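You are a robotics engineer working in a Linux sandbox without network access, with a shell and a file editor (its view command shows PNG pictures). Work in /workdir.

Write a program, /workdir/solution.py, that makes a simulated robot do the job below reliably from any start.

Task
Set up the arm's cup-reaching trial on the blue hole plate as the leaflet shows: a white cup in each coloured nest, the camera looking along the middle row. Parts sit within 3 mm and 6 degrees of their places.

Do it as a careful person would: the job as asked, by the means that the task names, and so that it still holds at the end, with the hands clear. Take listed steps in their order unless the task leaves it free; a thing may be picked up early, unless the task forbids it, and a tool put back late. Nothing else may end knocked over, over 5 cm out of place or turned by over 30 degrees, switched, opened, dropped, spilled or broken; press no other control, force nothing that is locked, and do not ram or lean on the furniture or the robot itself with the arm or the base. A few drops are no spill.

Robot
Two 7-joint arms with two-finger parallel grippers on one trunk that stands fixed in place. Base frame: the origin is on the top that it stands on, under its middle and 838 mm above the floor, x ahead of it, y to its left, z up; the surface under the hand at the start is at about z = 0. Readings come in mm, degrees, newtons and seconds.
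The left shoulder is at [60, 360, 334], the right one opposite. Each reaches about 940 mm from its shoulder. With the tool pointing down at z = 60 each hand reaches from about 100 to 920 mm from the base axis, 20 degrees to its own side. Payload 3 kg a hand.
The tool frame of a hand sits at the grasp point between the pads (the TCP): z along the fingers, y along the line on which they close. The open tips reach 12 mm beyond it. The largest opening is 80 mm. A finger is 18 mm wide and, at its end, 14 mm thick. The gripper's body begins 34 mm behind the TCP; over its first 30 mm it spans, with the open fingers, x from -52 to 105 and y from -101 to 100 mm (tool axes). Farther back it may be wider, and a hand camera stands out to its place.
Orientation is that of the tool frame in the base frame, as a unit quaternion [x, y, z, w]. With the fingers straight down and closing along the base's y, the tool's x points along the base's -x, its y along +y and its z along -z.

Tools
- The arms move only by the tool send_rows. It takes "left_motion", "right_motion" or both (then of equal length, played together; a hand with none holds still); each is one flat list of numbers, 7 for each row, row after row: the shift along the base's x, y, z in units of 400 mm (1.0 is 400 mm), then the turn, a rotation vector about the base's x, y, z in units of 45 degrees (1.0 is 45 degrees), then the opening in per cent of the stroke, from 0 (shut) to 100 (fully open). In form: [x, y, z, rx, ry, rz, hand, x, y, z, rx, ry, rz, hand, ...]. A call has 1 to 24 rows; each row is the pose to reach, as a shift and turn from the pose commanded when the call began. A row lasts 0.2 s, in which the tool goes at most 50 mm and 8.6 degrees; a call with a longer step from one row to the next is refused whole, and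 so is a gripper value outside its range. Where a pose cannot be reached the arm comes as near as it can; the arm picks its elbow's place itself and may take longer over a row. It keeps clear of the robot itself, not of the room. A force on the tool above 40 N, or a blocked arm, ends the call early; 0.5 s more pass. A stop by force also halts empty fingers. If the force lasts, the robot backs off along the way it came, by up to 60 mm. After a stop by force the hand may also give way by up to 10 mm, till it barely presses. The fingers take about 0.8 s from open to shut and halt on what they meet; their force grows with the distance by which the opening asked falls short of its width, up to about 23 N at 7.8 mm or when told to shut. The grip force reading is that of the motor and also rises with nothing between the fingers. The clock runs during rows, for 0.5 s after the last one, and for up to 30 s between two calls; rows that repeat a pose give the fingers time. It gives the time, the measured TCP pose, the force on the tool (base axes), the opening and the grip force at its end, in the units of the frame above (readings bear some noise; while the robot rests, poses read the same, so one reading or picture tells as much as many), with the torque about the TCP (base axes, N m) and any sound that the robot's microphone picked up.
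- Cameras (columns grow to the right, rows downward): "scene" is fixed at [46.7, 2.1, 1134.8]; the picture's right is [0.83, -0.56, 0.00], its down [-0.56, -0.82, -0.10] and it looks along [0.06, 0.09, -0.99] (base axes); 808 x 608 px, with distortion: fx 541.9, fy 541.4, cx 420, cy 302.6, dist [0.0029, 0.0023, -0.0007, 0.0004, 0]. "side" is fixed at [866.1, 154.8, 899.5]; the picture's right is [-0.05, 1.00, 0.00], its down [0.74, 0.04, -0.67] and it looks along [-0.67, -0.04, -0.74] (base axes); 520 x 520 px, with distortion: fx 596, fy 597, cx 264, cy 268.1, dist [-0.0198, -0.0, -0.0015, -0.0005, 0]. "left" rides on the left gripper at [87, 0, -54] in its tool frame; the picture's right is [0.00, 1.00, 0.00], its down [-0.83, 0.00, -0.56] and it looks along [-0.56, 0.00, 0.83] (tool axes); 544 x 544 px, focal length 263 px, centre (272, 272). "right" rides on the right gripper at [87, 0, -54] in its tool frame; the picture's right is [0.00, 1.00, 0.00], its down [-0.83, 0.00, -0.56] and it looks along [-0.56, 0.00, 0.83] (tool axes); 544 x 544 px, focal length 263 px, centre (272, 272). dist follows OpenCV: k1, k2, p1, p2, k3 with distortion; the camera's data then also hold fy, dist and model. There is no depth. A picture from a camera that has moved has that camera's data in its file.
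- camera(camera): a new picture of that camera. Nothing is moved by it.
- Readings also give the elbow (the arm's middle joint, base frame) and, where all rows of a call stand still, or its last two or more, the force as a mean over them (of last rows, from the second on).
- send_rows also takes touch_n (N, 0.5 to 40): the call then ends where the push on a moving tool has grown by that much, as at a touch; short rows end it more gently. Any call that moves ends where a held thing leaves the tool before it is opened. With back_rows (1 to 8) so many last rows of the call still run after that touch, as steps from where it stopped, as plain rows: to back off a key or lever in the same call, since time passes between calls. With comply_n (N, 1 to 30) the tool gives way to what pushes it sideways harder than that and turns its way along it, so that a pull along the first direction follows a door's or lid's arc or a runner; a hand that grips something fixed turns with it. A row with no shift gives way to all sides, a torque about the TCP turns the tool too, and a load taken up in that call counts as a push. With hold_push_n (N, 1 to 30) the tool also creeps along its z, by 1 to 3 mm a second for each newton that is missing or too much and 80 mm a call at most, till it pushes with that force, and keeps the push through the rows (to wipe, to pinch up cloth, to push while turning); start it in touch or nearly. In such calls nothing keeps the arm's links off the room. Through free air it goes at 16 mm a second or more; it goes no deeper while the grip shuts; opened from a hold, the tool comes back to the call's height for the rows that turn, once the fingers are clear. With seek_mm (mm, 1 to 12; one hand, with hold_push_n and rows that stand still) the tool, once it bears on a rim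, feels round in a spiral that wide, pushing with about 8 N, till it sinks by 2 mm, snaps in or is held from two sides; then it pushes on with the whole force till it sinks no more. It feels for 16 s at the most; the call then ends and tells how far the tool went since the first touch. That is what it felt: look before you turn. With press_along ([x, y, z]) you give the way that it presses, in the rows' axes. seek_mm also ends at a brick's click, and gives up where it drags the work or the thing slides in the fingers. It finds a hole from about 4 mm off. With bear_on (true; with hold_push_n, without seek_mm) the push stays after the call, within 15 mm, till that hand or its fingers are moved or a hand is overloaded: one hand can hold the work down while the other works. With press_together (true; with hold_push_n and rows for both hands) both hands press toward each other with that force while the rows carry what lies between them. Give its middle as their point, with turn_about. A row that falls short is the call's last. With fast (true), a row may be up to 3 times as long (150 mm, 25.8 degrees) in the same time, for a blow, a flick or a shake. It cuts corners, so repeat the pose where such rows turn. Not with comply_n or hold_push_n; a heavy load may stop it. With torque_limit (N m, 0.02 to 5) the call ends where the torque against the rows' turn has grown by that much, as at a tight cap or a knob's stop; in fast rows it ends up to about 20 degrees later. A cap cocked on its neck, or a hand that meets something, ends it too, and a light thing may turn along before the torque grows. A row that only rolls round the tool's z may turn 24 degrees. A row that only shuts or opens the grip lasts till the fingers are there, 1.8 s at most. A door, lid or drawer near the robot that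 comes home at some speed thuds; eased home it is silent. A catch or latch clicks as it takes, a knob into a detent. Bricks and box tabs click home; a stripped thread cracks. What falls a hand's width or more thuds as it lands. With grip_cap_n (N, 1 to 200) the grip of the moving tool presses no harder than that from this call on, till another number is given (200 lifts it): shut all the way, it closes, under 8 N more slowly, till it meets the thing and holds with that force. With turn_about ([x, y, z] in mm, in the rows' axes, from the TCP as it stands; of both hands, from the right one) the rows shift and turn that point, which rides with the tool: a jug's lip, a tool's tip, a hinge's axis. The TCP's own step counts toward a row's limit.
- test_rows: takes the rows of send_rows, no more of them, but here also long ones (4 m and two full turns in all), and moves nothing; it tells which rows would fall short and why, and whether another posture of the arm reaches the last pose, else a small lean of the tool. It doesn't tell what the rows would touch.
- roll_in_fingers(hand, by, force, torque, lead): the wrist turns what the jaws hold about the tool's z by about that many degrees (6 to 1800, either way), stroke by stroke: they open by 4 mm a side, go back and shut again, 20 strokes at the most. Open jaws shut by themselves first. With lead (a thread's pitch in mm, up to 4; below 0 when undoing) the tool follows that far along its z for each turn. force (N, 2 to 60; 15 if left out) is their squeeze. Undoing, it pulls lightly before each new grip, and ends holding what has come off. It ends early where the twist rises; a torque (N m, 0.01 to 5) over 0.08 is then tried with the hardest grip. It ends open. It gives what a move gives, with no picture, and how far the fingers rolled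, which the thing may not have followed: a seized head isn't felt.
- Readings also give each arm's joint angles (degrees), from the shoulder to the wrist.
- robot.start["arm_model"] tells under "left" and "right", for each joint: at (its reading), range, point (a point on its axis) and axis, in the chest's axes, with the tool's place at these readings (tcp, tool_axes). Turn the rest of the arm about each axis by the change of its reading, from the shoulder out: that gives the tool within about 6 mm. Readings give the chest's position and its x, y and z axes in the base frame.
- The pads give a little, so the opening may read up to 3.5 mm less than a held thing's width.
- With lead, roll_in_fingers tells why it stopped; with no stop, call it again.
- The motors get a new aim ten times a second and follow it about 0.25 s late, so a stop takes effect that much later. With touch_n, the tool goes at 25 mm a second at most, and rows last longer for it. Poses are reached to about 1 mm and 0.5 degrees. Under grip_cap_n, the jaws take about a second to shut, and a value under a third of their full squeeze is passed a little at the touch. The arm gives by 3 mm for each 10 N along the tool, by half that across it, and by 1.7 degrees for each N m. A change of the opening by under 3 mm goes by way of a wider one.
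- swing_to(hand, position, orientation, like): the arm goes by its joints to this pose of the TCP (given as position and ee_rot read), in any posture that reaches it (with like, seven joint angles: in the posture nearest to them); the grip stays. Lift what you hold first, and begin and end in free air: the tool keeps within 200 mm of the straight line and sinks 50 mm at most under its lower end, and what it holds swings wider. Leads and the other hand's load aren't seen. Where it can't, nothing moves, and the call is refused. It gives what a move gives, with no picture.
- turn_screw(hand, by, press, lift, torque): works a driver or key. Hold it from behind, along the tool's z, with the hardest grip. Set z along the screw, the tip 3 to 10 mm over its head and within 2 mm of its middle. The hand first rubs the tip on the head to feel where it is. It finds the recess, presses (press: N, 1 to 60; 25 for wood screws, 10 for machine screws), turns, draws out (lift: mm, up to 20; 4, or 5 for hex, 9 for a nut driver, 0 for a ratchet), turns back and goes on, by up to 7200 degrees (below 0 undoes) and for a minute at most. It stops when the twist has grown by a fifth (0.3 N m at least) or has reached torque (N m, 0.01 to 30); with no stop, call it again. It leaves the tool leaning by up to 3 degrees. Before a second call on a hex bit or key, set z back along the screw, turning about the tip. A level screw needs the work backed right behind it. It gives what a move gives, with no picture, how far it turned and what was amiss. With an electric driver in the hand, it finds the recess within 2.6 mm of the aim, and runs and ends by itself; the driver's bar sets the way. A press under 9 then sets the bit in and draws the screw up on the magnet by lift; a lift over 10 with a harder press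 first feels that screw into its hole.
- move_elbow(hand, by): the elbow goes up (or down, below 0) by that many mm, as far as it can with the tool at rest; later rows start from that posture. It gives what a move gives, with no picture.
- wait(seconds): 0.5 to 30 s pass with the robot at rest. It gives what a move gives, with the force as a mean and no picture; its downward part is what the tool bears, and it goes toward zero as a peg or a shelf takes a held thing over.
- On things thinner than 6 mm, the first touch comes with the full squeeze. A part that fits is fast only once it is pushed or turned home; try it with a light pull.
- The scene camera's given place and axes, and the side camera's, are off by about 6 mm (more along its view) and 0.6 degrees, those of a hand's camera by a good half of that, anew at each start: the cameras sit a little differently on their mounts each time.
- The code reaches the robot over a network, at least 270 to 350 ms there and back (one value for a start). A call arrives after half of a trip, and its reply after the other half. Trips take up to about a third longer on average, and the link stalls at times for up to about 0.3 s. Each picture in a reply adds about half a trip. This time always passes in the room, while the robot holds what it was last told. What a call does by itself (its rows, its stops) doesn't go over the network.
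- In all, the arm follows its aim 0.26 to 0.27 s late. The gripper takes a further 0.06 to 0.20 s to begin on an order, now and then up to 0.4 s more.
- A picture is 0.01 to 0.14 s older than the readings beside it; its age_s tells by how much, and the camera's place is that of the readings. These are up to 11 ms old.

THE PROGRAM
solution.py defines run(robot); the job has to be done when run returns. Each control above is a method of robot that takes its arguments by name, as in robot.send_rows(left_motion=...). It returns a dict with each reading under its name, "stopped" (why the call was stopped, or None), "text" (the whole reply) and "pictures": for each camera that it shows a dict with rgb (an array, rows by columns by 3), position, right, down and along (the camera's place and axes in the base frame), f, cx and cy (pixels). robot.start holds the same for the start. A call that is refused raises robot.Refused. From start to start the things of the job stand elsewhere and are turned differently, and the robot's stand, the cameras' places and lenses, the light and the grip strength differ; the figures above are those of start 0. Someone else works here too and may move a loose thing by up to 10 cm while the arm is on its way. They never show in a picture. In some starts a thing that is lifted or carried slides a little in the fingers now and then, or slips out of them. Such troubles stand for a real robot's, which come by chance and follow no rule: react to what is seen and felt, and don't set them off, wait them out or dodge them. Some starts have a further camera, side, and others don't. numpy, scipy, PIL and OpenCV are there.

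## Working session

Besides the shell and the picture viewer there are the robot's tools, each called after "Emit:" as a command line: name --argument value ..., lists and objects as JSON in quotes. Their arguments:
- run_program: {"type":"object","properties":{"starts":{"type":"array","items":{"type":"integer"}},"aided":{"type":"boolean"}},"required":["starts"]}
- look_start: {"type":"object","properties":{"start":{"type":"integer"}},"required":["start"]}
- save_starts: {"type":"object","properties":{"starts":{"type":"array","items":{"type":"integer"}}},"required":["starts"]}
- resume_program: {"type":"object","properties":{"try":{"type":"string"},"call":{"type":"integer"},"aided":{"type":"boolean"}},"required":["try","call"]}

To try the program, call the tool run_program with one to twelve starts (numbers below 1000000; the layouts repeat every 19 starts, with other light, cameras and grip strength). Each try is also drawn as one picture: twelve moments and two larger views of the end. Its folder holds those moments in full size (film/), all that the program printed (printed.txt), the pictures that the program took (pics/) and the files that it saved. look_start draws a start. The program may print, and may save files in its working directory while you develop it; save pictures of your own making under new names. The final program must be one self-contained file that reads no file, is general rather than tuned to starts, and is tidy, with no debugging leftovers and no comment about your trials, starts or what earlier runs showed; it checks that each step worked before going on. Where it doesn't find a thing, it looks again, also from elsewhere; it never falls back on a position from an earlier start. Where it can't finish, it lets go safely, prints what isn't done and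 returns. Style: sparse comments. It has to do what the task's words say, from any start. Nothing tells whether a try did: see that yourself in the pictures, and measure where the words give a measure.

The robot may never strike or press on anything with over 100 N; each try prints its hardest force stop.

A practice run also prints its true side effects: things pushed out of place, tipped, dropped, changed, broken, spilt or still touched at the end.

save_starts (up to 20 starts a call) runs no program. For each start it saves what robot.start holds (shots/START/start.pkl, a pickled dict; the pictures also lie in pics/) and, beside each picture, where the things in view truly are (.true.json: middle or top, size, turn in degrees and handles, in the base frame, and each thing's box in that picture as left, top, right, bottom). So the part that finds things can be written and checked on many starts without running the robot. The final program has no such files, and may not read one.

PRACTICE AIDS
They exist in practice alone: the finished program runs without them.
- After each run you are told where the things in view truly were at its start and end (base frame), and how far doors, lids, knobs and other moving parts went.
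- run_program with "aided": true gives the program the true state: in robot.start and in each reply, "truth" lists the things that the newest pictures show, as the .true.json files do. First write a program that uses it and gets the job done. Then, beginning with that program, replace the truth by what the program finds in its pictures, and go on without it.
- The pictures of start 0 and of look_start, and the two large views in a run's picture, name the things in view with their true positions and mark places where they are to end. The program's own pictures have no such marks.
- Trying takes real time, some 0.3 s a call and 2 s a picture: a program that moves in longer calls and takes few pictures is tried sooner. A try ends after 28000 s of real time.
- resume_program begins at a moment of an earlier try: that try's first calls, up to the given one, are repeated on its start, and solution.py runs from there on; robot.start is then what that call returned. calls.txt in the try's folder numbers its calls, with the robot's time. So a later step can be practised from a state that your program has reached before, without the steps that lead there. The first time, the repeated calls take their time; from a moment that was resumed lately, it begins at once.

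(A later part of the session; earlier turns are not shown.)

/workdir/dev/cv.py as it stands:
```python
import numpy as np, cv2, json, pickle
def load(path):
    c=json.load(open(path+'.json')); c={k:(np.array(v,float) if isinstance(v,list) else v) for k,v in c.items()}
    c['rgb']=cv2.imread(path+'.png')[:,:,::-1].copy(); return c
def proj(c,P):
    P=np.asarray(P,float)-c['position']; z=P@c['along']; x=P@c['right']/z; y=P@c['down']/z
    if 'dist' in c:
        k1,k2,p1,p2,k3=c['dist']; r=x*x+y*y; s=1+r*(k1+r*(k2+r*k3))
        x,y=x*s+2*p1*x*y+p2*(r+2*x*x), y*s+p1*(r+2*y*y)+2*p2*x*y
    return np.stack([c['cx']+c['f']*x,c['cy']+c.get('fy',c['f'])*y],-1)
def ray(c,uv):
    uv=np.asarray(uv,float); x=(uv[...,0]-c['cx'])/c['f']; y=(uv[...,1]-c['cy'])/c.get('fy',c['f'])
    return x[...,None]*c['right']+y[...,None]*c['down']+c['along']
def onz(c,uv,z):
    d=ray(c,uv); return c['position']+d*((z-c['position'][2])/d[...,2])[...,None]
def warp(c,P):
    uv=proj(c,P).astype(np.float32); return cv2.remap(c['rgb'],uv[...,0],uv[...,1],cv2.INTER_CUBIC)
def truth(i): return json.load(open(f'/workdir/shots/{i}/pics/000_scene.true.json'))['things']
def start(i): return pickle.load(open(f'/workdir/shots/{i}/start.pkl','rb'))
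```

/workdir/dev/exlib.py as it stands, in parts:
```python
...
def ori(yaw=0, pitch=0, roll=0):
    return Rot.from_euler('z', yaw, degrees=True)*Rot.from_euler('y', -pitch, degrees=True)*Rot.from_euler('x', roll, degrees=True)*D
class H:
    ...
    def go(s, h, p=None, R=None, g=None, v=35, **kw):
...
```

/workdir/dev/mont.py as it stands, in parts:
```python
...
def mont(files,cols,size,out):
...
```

View /workdir/dev/m1.png

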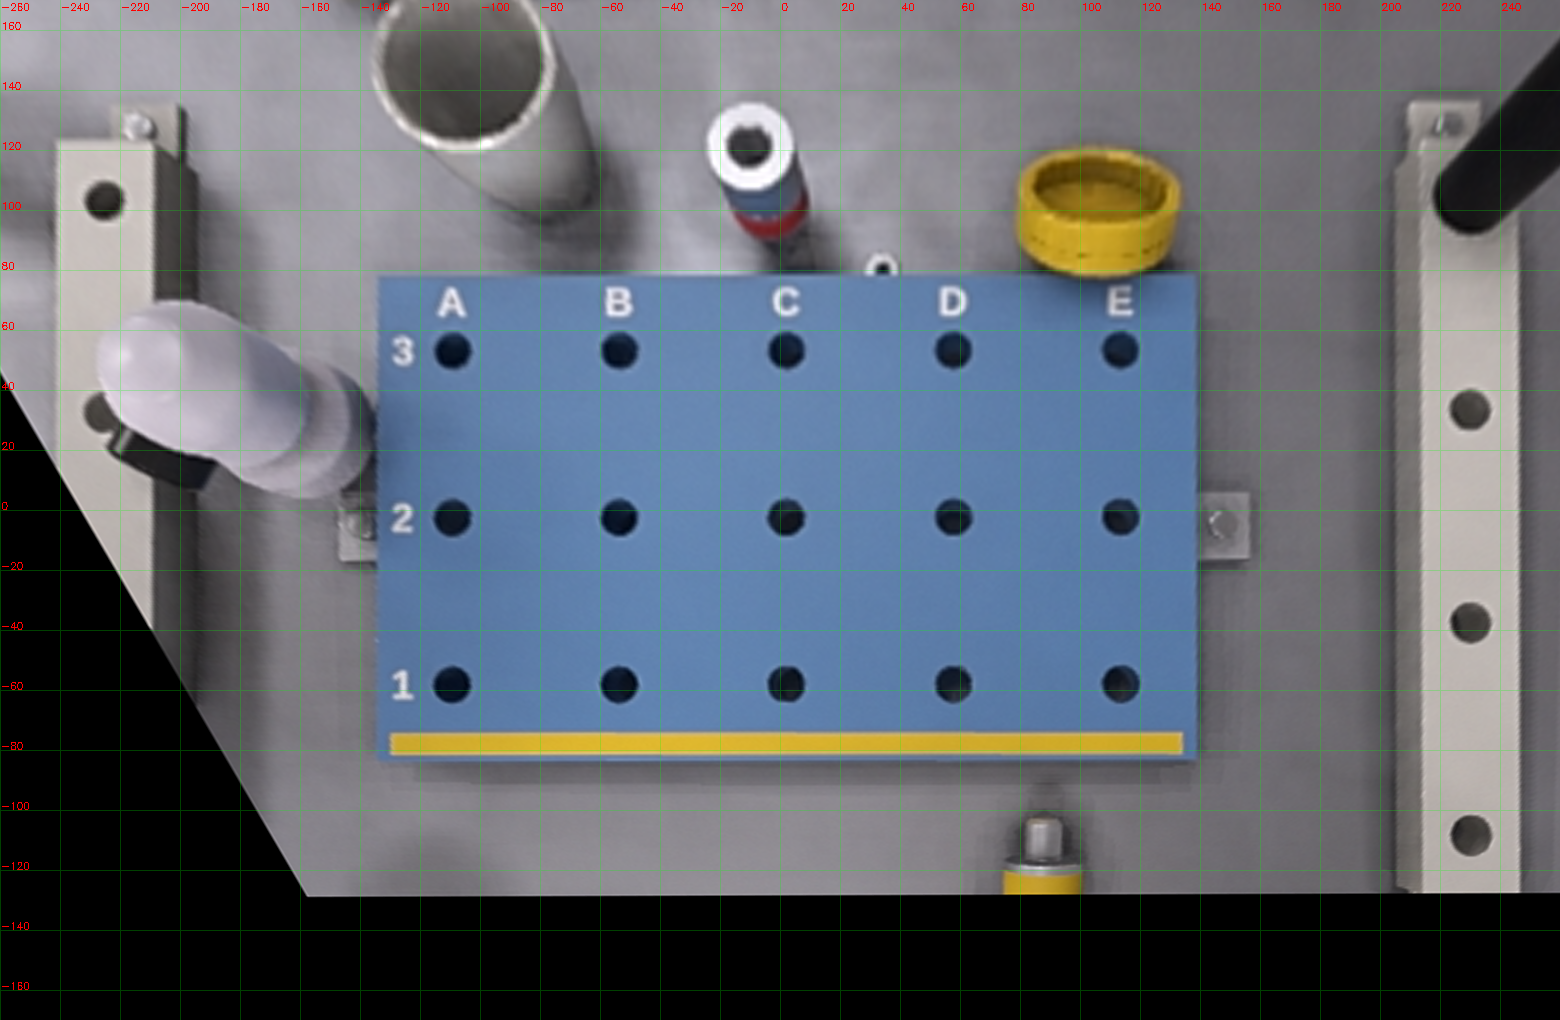

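```bash
cd /workdir
mkdir -p src; cat > src/10_geo.py <<'E'
"""Builds the cup-reaching trial on the hole plate, step by step as the leaflet shows. Units: mm, radians."""
import itertools

import cv2
import numpy as np
from scipy.optimize import least_squares
from scipy.spatial.transform import Rotation as Rot

rad = np.radians
UP = np.array([0., 0., 1.])


def unit(v):
    return v / (np.linalg.norm(v, axis=-1, keepdims=True) + 1e-12)


def turn(axis, angle):
    angle = np.asarray(angle, float)
    R = np.zeros(angle.shape + (3, 3))
    i, j = (axis + 1) % 3, (axis + 2) % 3
    R[..., axis, axis] = 1
    R[..., i, i] = R[..., j, j] = np.cos(angle)
    R[..., j, i] = np.sin(angle)
    R[..., i, j] = -np.sin(angle)
    return R


def pose(p=(0, 0, 0), R=np.eye(3)):
    p = np.asarray(p, float)
    T = np.zeros(np.broadcast_shapes(p.shape[:-1], R.shape[:-2]) + (4, 4))
    T[..., :3, :3], T[..., :3, 3], T[..., 3, 3] = R, p, 1
    return T


def spin(axis, angle):
    return pose(R=turn(axis, angle))


def carry(T, points):
    return points @ np.swapaxes(T[..., :3, :3], -1, -2) + T[..., None, :3, 3]


def spot(T, point):
    return T[..., :3, :3] @ np.asarray(point, float) + T[..., :3, 3]


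def raised(T, height):
    return pose(np.multiply.outer(height, UP)) @ T


def backed(T, distance):
    return T @ pose(np.multiply.outer(distance, -UP))


def gap(A, B):
    return B[:3, 3] - A[:3, 3], Rot.from_matrix(B[:3, :3] @ A[:3, :3].T).as_rotvec()


def blend(A, B, shares):
    shift, twist = gap(A, B)
    return pose(A[:3, 3] + np.outer(shares, shift), Rot.from_rotvec(np.outer(shares, twist)).as_matrix() @ A[:3, :3])


def tilt(T):
    return np.arccos(np.clip(T[..., 2, 2], -1, 1))


def pointing_down(yaw, pitch=0.):
    return turn(2, yaw) @ turn(1, np.pi - np.asarray(pitch))


def box(low, high, T=np.eye(4)):
    return T @ pose(np.add(low, high) / 2), np.subtract(high, low) / 2


def rod(radius, z0, z1, T=np.eye(4)):
    return T @ pose((0, 0, (z0 + z1) / 2)), np.array([radius, (z1 - z0) / 2])


def distance(solids, points, within=90.):
    """Signed distance from each point to the nearest box or rod, exact up to `within`."""
    flat = np.ascontiguousarray(points.reshape(-1, 3).T, np.float32)
    best = np.full(flat.shape[1], within, np.float32)
    low, high = flat.min(1), flat.max(1)
    for T, half in solids:
        if np.linalg.norm(np.clip(T[:3, 3], low, high) - T[:3, 3]) > np.linalg.norm(half) + within:
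            continue
        local = np.abs(T[:3, :3].T.astype(np.float32) @ (flat - T[:3, 3:].astype(np.float32)))
        if len(half) == 2:
            local = np.stack([np.sqrt(local[0] ** 2 + local[1] ** 2), local[2]])
        local -= half[:, None].astype(np.float32)
        np.minimum(best, np.sqrt((np.maximum(local, 0) ** 2).sum(0)) + np.minimum(local.max(0), 0), out=best)
    return best.reshape(points.shape[:-1])


# ---------------------------------------------------------------- the robot's build

SIDE = {'left': 1, 'right': -1}
LOW = rad([-164, -99, -164, 6, -164, -33, -209])
HIGH = rad([164, 99, 164, 174, 164, 179, 119])
LINKS = np.array([(0, 0, 0), (0, 0, 316), (82.5, 0, 0), (-82.5, 0, 384), (0, 0, 0), (-88, 0, 0), (0, 0, 207)])
LINK_BALLS = {
    1: [(0, -68, 0, 62), (0, 0, 0, 62), (0, 68, 0, 62), (0, 35, 70, 62), (0, 0, 130, 60)],
    2: [(0, 0, -130, 60), (25, 20, -70, 60), (82.5, 55, 0, 58), (82.5, 0, 0, 58), (82.5, -55, 0, 58)],
    3: [(-45, -30, 45, 60), (-82.5, 0, 105, 60)],
    4: [(0, 0, -225, 58), (0, 35, -185, 48), (0, 72, -135, 36), (0, 82, -90, 36), (0, 78, -45, 44), (0, 72, 0, 56)],
    5: [(0, 10, 0, 52), (-45, 5, 0, 48), (-88, 0, -55, 48), (-88, 0, -10, 48), (-88, 0, 30, 46)],
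}
ARM_RADII = np.array([ball[3] for balls in LINK_BALLS.values() for ball in balls], float)
UPPER_ARM, FOREARM = slice(0, 7), slice(12, None)
PALM = np.array(
    [(x, y, -46, 12) for x in (-9, 9) for y in np.linspace(-88, 88, 13)]
    + [(0, y, -78, 27) for y in np.linspace(-76, 76, 7)]
    + [(-41, y, z, 13) for y in (-6, 6) for z in (-56, -76)]
    + [(95, 0, -68, 23), (70, 0, -80, 10), (50, 0, -88, 10), (0, 0, -112, 40), (0, 0, -142, 46)]
    + [(0, y, -128, 30) for y in (-66, 66)])
FINGER = np.array([(x, y, z, 3) for x in (-6, 0, 6) for y in (3, 11.5) for z in (-4, 2.5, 9)]
                  + [(x, y, z, r) for x in (-4, 4) for y, z, r in ((15, -13, 6), (19, -21, 7), (21, -29, 7))])
HAND_CAMERA = pose((87, 0, -54), np.array([[0, -.827, -.562], [1, 0, 0], [0, -.562, .827]]))
TRUNK = [rod(56, 0, 48), box((-105, -29, 45), (82, 29, 96)), rod(26, 0, 900, pose((-10, 0, 90), turn(1, -.19)))]


def hand_balls(width):
    finger = FINGER + (0, width / 2, 0, 0)
    return np.vstack([finger, finger * (1, -1, 1, 1), PALM])


def shoulder(hand):
    return np.array([60., 360 * SIDE[hand], 334])


def pedestal(hand):
    foot = pose(shoulder(hand) * (1, 1, 0))
    return [rod(62, 0, 300, foot), rod(76, 0, 60, foot), box((-155, -82, 0), (0, 82, 80), foot)]


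def frames(hand, q):
    """The frame after each joint, and the tool's."""
    p, R, out = np.zeros(q.shape[:-1] + (3,)) + shoulder(hand), np.eye(3), []
    for k in range(7):
        R = R @ (turn(1, q[..., k]) if k % 2 else turn(2, -SIDE[hand] * q[..., k]))
        out.append(pose(p, R))
        p = p + R @ LINKS[k]
    return out + [pose(p, R)]


def arm_centres(links):
    return np.concatenate([carry(links[k], np.array(balls)[:, :3]) for k, balls in LINK_BALLS.items()], -2)


def limit_room(q):
    return np.minimum(q - LOW, HIGH - q).min(-1)


def postures(hand, T):
    """Joint angles that give this tool pose, sampled along the last joint."""
    s = -SIDE[hand]
    q7 = np.linspace(LOW[6], HIGH[6], 132)
    F = T[:3, :3] @ turn(2, -s * q7)
    d = T[:3, 3] - 207 * F[..., 2] + 88 * F[..., 0] - shoulder(hand)
    e = np.einsum('nij,ni->nj', F, d)
    u, v = np.hypot(82.5, 316), np.hypot(82.5, 384)
    with np.errstate(invalid='ignore'):
        q4 = np.arccos(((d * d).sum(-1) - u * u - v * v) / (2 * u * v)) + np.arcsin(82.5 / u) + np.arcsin(82.5 / v)
        a = 82.5 * np.cos(q4) - 316 * np.sin(q4) - 82.5
        b = 82.5 * np.sin(q4) + 316 * np.cos(q4) + 384
        first = np.arcsin(-e[:, 1] / a)
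    out = []
    for q5 in (first, np.pi - first):
        q6 = np.arctan2(a * np.cos(q5), b) - np.arctan2(e[:, 0], e[:, 2])
        M = F @ turn(1, -q6) @ turn(2, -q5) @ turn(1, -q4)
        for flip in (1, -1):
            q1 = np.arctan2(flip * M[:, 1, 2], flip * M[:, 0, 2])
            q2 = flip * np.arccos(np.clip(M[:, 2, 2], -1, 1))
            q3 = np.arctan2(flip * M[:, 2, 1], -flip * M[:, 2, 0])
            out.append(np.stack([s * q1, q2, s * q3, q4, s * q5, q6, q7], -1))
    middle = (LOW + HIGH) / 2
    q = (np.vstack(out) - middle + np.pi) % (2 * np.pi) - np.pi + middle
    return q[limit_room(q) > rad(2)]


def follow(hand, q, path):
    """The postures that the controller goes through along a path of tool poses, from each posture in q."""
    out = []
    for T in path:
        for _ in range(2):
            links = frames(hand, q)
            tool = links[7]
            axes = np.stack([links[k][:, :3, 1] if k % 2 else -SIDE[hand] * links[k][:, :3, 2] for k in range(7)], 1)
            levers = tool[:, None, :3, 3] - np.stack([link[:, :3, 3] for link in links[:7]], 1)
            J = np.concatenate([np.cross(axes, levers), 300 * axes], 2)
            twist = np.cross(tool[:, :3, :3], T[:3, :3], axisa=1, axisb=0).sum(1) / 2
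            error = np.concatenate([T[:3, 3] - tool[:, :3, 3], 300 * twist], 1)
            q = q + (J @ np.linalg.solve(np.swapaxes(J, 1, 2) @ J + 4 * np.eye(6), error[..., None]))[..., 0]
        out.append(np.where(np.linalg.norm(error, axis=1, keepdims=True) < 4, q, LOW - 1))
    return np.stack(out, 1)


E
python3 - <<'E'
import sys; sys.path.insert(0,'dev')
from cv import *; from mont import mont
exec(open('src/10_geo.py').read())
ims=[]
for i,k in ((8,'scene'),(1,'side'),(11,'side')):
    s=start(i); c=s['pictures'][k]; im=c['rgb'][:,:,::-1].copy()
    for h in SIDE:
        L=frames(h,rad(s[h+'_joint angles'])); B=hand_balls(80)
        P=np.vstack([arm_centres(L),carry(L[7],B[:,:3])]); r=np.r_[ARM_RADII,B[:,3]]
        m=np.zeros(im.shape[:2],np.uint8)
        for p,rr in zip(P,r):
            z=(p-c['position'])@c['along']; cv2.circle(m,tuple(proj(c,p).astype(int).tolist()),int(rr*c['f']/z),1,-1)
        cs,_=cv2.findContours(m,cv2.RETR_LIST,cv2.CHAIN_APPROX_NONE); cv2.drawContours(im,cs,-1,(0,0,255),1)
    ims.append(im)
mont(ims,3,(530,520),'dev/m1.png')
E
cat > dev/ex.py <<'E'
def run(robot):
    s = H(robot); log = []; s.show = lambda *a: None
    np.set_printoptions(suppress=True, precision=1, linewidth=170)
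    rng = np.random.default_rng(0)
    s.go('right', [600, -75, 400]); s.go('right', [400, -200, 350], ori(0))
    h = 'right'; noise = []
    for rep in range(3):
      for step, n, still in ((60, 3, 0), (2, 1, 0), (.7, 1, 0), (60, 8, 3), (2, 4, 0), (20, 10, 0), (5, 2, 2), (20, 4, 0), (.1, 6, 0)):
        d = np.array([0, 0, step*(1 if s.cmd[h][0][2] < 350 else -1)])
        rows = []
        for i in list(range(1, n+1))+[n]*still: rows += list(d*i/n/400)+[0, 0, 0, 100]
        s.r = robot.send_rows(right_motion=[float(x) for x in rows]); s.cmd[h] = (s.cmd[h][0]+d, s.cmd[h][1])
        noise.append(((step, n, still), np.array(s.r['right_position'])-s.cmd[h][0]))
    for k in range(9): print(noise[k][0], noise[k][1], noise[k+9][1], noise[k+18][1])
    def swing(h, T):
        Q = postures(h, T); q = Q[np.argmin(np.abs(Q[:, [0, 2, 4]]).sum(1)-3*limit_room(Q))]
        s.r = robot.swing_to(hand=h, position=T[:3, 3].tolist(), orientation=Rot.from_matrix(T[:3, :3]).as_quat().tolist(), like=np.degrees(q).tolist())
    for h, T0 in (('right', pose((400, -150, 260), pointing_down(0))), ('right', pose((250, -50, 260), pointing_down(1.57))), ('right', pose((440, -360, 200), pointing_down(0, -.5))), ('left', pose((200, 50, 260), pointing_down(-1.57)))):
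        if h == 'left': swing('right', pose((450, -400, 400), pointing_down(0)))
        swing(h, T0)
        for k in range(36):
            if k % 3 == 0: p = np.array([rng.uniform(-40, 100), rng.uniform(-100, 100), rng.uniform(20, 100)]); R = pointing_down(rng.uniform(-3, 3), rng.uniform(-.3, .3))
            else:
                a = rng.uniform(-.3, 1.6)*-SIDE[h]; p = shoulder(h)*(1, 1, 0)+np.array([np.cos(a), np.sin(a), 0])*rng.uniform(80, 200)+[0, 0, rng.uniform(20, 80)]
                t = rng.uniform(0, .9); R = turn(2, a)@turn(1, t)@pointing_down(rng.uniform(-3, 3))
            d, rv = gap(T0, pose(p, R)); rows = []
            for i in range(1, 25): rows += list(d*i/24/400)+list(np.degrees(rv)*i/24/45)+[100]
            r = robot.test_rows(**{h+'_motion': [float(x) for x in rows]})
            log.append((h, s.r[h+'_joint angles'], T0, pose(p, R), r['text']))
    pickle.dump(log, open('log.pkl', 'wb'))
E
cat src/10_geo.py dev/exlib.py dev/ex.py > solution.py
```

```text
(no output)
```

View /workdir/dev/m1.png

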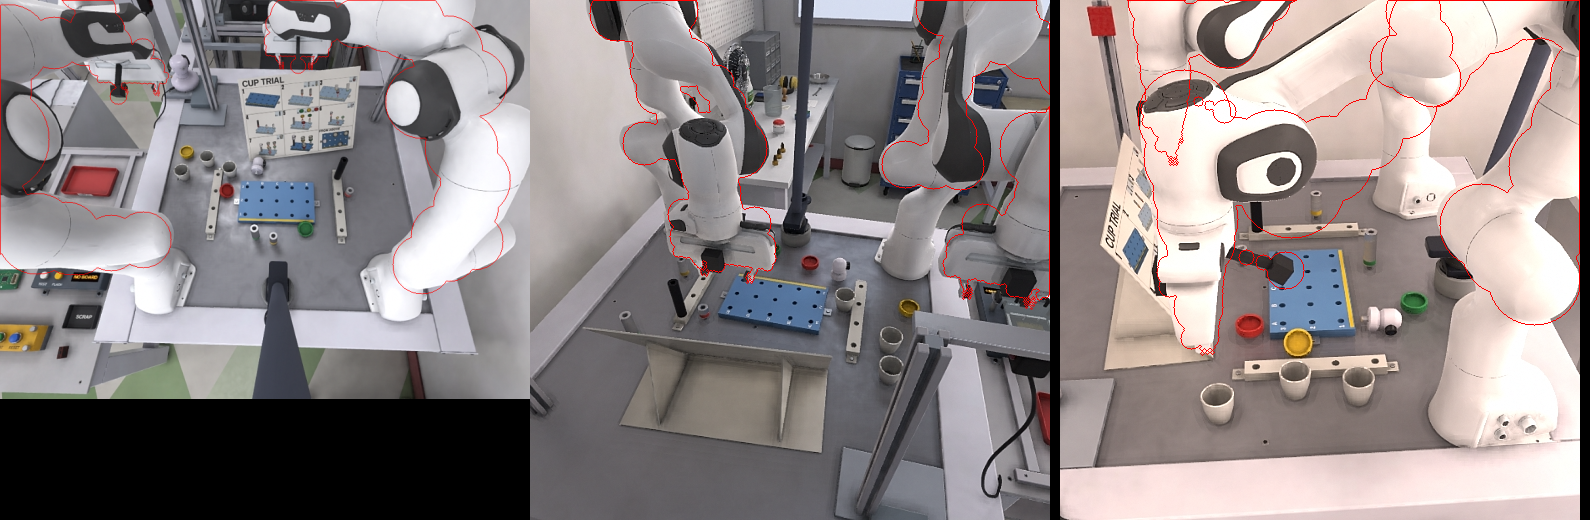

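Emit:
run_program --starts '[0]' --aided true

```text
start 0: the program ran to its end; ended at 120 s after 178 calls; force stops 0; side effects: none; picture: runs/007_start0/film.png
truly, at the start (base frame, mm): short post middle [416.0, 66.0, 22.0], turned -50.0 degrees; red cup nest middle [298.0, 400.0, 15.0], turned 6.0 degrees; white trial cup middle [138.0, 195.0, 25.0], turned 92.0 degrees; medium post middle [176.0, -25.0, 13.0], turned -91.0 degrees; yellow cup nest middle [406.0, -42.0, 14.0], turned -82.0 degrees; white trial cup middle [452.0, 385.0, 25.0], turned 59.0 degrees; tall post middle [21.0, -126.0, 47.0], turned 143.0 degrees; green cup nest middle [100.0, 11.0, 15.0], turned 111.0 degrees; white trial cup middle [437.0, 149.0, 25.0], turned -3.0 degrees; camera mast middle [415.0, -165.0, 69.0], turned -90.0 degrees; white trial camera middle [337.0, 221.0, 39.0], turned -121.0 degrees; leaflet middle [613.0, 21.0, 133.0], turned -83.0 degrees
truly, at the end (base frame, mm): short post middle [416.0, 66.0, 22.0], turned -50.0 degrees; red cup nest middle [298.0, 400.0, 15.0], turned 6.0 degrees; white trial cup middle [138.0, 195.0, 25.0], turned 92.0 degrees; medium post middle [176.0, -25.0, 13.0], turned -91.0 degrees; yellow cup nest middle [406.0, -42.0, 14.0], turned -82.0 degrees; white trial cup middle [452.0, 385.0, 25.0], turned 59.0 degrees; tall post middle [21.0, -126.0, 47.0], turned 143.0 degrees; green cup nest middle [100.0, 11.0, 15.0], turned 111.0 degrees; white trial cup middle [437.0, 149.0, 25.0], turned -3.0 degrees; camera mast middle [415.0, -165.0, 69.0], turned -90.0 degrees; white trial camera middle [337.0, 221.0, 39.0], turned -121.0 degrees; leaflet middle [613.0, 21.0, 133.0], turned -83.0 degrees
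(60, 3, 0) [ 0.7 -0.5  0.1] [-1.2 -0.7  0.5] [-0.5 -0.2  0.4]
(2, 1, 0) [ 0.7 -0.5  0.5] [-1.2 -0.8  0.3] [-0.5 -0.3 -0.1]
(0.7, 1, 0) [-0.2  0.2 -0.2] [-1.3 -1.   0.5] [-1.2  0.4  0. ]
(60, 8, 3) [ 0.4 -0.2 -0.6] [0.4 0.6 0.3] [ 0.1  0.5 -0.6]
(2, 4, 0) [0.1 1.  0.1] [-0.1 -0.3 -1.1] [1.  0.1 0.4]
(20, 10, 0) [0.4 0.1 0.6] [ 0.  -0.7 -0.7] [0.7 0.3 0.2]
(5, 2, 2) [-0.8  0.5  0.1] [ 0.2 -0.5 -0.2] [0.8 0.6 0.3]
(20, 4, 0) [-1.   0.8 -0.3] [ 0.7  0.4 -0.4] [ 0.9 -0.4  0.1]
(0.1, 6, 0) [-1.   0.7 -0.4] [ 0.8  0.3 -0.2] [ 0.9 -0.4  0. ]
```

```bash
cd /workdir; ls; ls runs dev src; cat src/10_geo.py
```

```text
dev
pics
runs
shots
solution.py
src
start0
dev:
cal0.py
cv.py
ex.py
exlib.py
kin.py
m1.png
m2.png
m3.png
m4.png
mont.py
ortho.py

runs:
002_start10
003_start0
004_start0
005_start0
006_start0
007_start0

src:
10_geo.py
"""Builds the cup-reaching trial on the hole plate, step by step as the leaflet shows. Units: mm, radians."""
import itertools

import cv2
import numpy as np
from scipy.optimize import least_squares
from scipy.spatial.transform import Rotation as Rot

rad = np.radians
UP = np.array([0., 0., 1.])


def unit(v):
    return v / (np.linalg.norm(v, axis=-1, keepdims=True) + 1e-12)


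def turn(axis, angle):
    angle = np.asarray(angle, float)
    R = np.zeros(angle.shape + (3, 3))
    i, j = (axis + 1) % 3, (axis + 2) % 3
    R[..., axis, axis] = 1
    R[..., i, i] = R[..., j, j] = np.cos(angle)
    R[..., j, i] = np.sin(angle)
    R[..., i, j] = -np.sin(angle)
    return R


def pose(p=(0, 0, 0), R=np.eye(3)):
    p = np.asarray(p, float)
    T = np.zeros(np.broadcast_shapes(p.shape[:-1], R.shape[:-2]) + (4, 4))
    T[..., :3, :3], T[..., :3, 3], T[..., 3, 3] = R, p, 1
    return T


def spin(axis, angle):
    return pose(R=turn(axis, angle))


def carry(T, points):
    return points @ np.swapaxes(T[..., :3, :3], -1, -2) + T[..., None, :3, 3]


def spot(T, point):
    return T[..., :3, :3] @ np.asarray(point, float) + T[..., :3, 3]


def raised(T, height):
    return pose(np.multiply.outer(height, UP)) @ T


def backed(T, distance):
    return T @ pose(np.multiply.outer(distance, -UP))


def gap(A, B):
    return B[:3, 3] - A[:3, 3], Rot.from_matrix(B[:3, :3] @ A[:3, :3].T).as_rotvec()


def blend(A, B, shares):
    shift, twist = gap(A, B)
    return pose(A[:3, 3] + np.outer(shares, shift), Rot.from_rotvec(np.outer(shares, twist)).as_matrix() @ A[:3, :3])


def tilt(T):
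    return np.arccos(np.clip(T[..., 2, 2], -1, 1))


def pointing_down(yaw, pitch=0.):
    return turn(2, yaw) @ turn(1, np.pi - np.asarray(pitch))


def box(low, high, T=np.eye(4)):
    return T @ pose(np.add(low, high) / 2), np.subtract(high, low) / 2


def rod(radius, z0, z1, T=np.eye(4)):
    return T @ pose((0, 0, (z0 + z1) / 2)), np.array([radius, (z1 - z0) / 2])


def distance(solids, points, within=90.):
    """Signed distance from each point to the nearest box or rod, exact up to `within`."""
    flat = np.ascontiguousarray(points.reshape(-1, 3).T, np.float32)
    best = np.full(flat.shape[1], within, np.float32)
    low, high = flat.min(1), flat.max(1)
    for T, half in solids:
        if np.linalg.norm(np.clip(T[:3, 3], low, high) - T[:3, 3]) > np.linalg.norm(half) + within:
            continue
        local = np.abs(T[:3, :3].T.astype(np.float32) @ (flat - T[:3, 3:].astype(np.float32)))
        if len(half) == 2:
            local = np.stack([np.sqrt(local[0] ** 2 + local[1] ** 2), local[2]])
        local -= half[:, None].astype(np.float32)
        np.minimum(best, np.sqrt((np.maximum(local, 0) ** 2).sum(0)) + np.minimum(local.max(0), 0), out=best)
    return best.reshape(points.shape[:-1])


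# ---------------------------------------------------------------- the robot's build

SIDE = {'left': 1, 'right': -1}
LOW = rad([-164, -99, -164, 6, -164, -33, -209])
HIGH = rad([164, 99, 164, 174, 164, 179, 119])
LINKS = np.array([(0, 0, 0), (0, 0, 316), (82.5, 0, 0), (-82.5, 0, 384), (0, 0, 0), (-88, 0, 0), (0, 0, 207)])
LINK_BALLS = {
    1: [(0, -68, 0, 62), (0, 0, 0, 62), (0, 68, 0, 62), (0, 35, 70, 62), (0, 0, 130, 60)],
    2: [(0, 0, -130, 60), (25, 20, -70, 60), (82.5, 55, 0, 58), (82.5, 0, 0, 58), (82.5, -55, 0, 58)],
    3: [(-45, -30, 45, 60), (-82.5, 0, 105, 60)],
    4: [(0, 0, -225, 58), (0, 35, -185, 48), (0, 72, -135, 36), (0, 82, -90, 36), (0, 78, -45, 44), (0, 72, 0, 56)],
    5: [(0, 10, 0, 52), (-45, 5, 0, 48), (-88, 0, -55, 48), (-88, 0, -10, 48), (-88, 0, 30, 46)],
}
ARM_RADII = np.array([ball[3] for balls in LINK_BALLS.values() for ball in balls], float)
UPPER_ARM, FOREARM = slice(0, 7), slice(12, None)
PALM = np.array(
    [(x, y, -46, 12) for x in (-9, 9) for y in np.linspace(-88, 88, 13)]
    + [(0, y, -78, 27) for y in np.linspace(-76, 76, 7)]
    + [(-41, y, z, 13) for y in (-6, 6) for z in (-56, -76)]
    + [(95, 0, -68, 23), (70, 0, -80, 10), (50, 0, -88, 10), (0, 0, -112, 40), (0, 0, -142, 46)]
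    + [(0, y, -128, 30) for y in (-66, 66)])
FINGER = np.array([(x, y, z, 3) for x in (-6, 0, 6) for y in (3, 11.5) for z in (-4, 2.5, 9)]
                  + [(x, y, z, r) for x in (-4, 4) for y, z, r in ((15, -13, 6), (19, -21, 7), (21, -29, 7))])
HAND_CAMERA = pose((87, 0, -54), np.array([[0, -.827, -.562], [1, 0, 0], [0, -.562, .827]]))
TRUNK = [rod(56, 0, 48), box((-105, -29, 45), (82, 29, 96)), rod(26, 0, 900, pose((-10, 0, 90), turn(1, -.19)))]


def hand_balls(width):
    finger = FINGER + (0, width / 2, 0, 0)
    return np.vstack([finger, finger * (1, -1, 1, 1), PALM])


def shoulder(hand):
    return np.array([60., 360 * SIDE[hand], 334])


def pedestal(hand):
    foot = pose(shoulder(hand) * (1, 1, 0))
    return [rod(62, 0, 300, foot), rod(76, 0, 60, foot), box((-155, -82, 0), (0, 82, 80), foot)]


def frames(hand, q):
    """The frame after each joint, and the tool's."""
    p, R, out = np.zeros(q.shape[:-1] + (3,)) + shoulder(hand), np.eye(3), []
    for k in range(7):
        R = R @ (turn(1, q[..., k]) if k % 2 else turn(2, -SIDE[hand] * q[..., k]))
        out.append(pose(p, R))
        p = p + R @ LINKS[k]
    return out + [pose(p, R)]


def arm_centres(links):
    return np.concatenate([carry(links[k], np.array(balls)[:, :3]) for k, balls in LINK_BALLS.items()], -2)


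def limit_room(q):
    return np.minimum(q - LOW, HIGH - q).min(-1)


def postures(hand, T):
    """Joint angles that give this tool pose, sampled along the last joint."""
    s = -SIDE[hand]
    q7 = np.linspace(LOW[6], HIGH[6], 132)
    F = T[:3, :3] @ turn(2, -s * q7)
    d = T[:3, 3] - 207 * F[..., 2] + 88 * F[..., 0] - shoulder(hand)
    e = np.einsum('nij,ni->nj', F, d)
    u, v = np.hypot(82.5, 316), np.hypot(82.5, 384)
    with np.errstate(invalid='ignore'):
        q4 = np.arccos(((d * d).sum(-1) - u * u - v * v) / (2 * u * v)) + np.arcsin(82.5 / u) + np.arcsin(82.5 / v)
        a = 82.5 * np.cos(q4) - 316 * np.sin(q4) - 82.5
        b = 82.5 * np.sin(q4) + 316 * np.cos(q4) + 384
        first = np.arcsin(-e[:, 1] / a)
    out = []
    for q5 in (first, np.pi - first):
        q6 = np.arctan2(a * np.cos(q5), b) - np.arctan2(e[:, 0], e[:, 2])
        M = F @ turn(1, -q6) @ turn(2, -q5) @ turn(1, -q4)
        for flip in (1, -1):
            q1 = np.arctan2(flip * M[:, 1, 2], flip * M[:, 0, 2])
            q2 = flip * np.arccos(np.clip(M[:, 2, 2], -1, 1))
            q3 = np.arctan2(flip * M[:, 2, 1], -flip * M[:, 2, 0])
            out.append(np.stack([s * q1, q2, s * q3, q4, s * q5, q6, q7], -1))
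    middle = (LOW + HIGH) / 2
    q = (np.vstack(out) - middle + np.pi) % (2 * np.pi) - np.pi + middle
    return q[limit_room(q) > rad(2)]


def follow(hand, q, path):
    """The postures that the controller goes through along a path of tool poses, from each posture in q."""
    out = []
    for T in path:
        for _ in range(2):
            links = frames(hand, q)
            tool = links[7]
            axes = np.stack([links[k][:, :3, 1] if k % 2 else -SIDE[hand] * links[k][:, :3, 2] for k in range(7)], 1)
            levers = tool[:, None, :3, 3] - np.stack([link[:, :3, 3] for link in links[:7]], 1)
            J = np.concatenate([np.cross(axes, levers), 300 * axes], 2)
            twist = np.cross(tool[:, :3, :3], T[:3, :3], axisa=1, axisb=0).sum(1) / 2
            error = np.concatenate([T[:3, 3] - tool[:, :3, 3], 300 * twist], 1)
            q = q + (J @ np.linalg.solve(np.swapaxes(J, 1, 2) @ J + 4 * np.eye(6), error[..., None]))[..., 0]
        out.append(np.where(np.linalg.norm(error, axis=1, keepdims=True) < 4, q, LOW - 1))
    return np.stack(out, 1)
```

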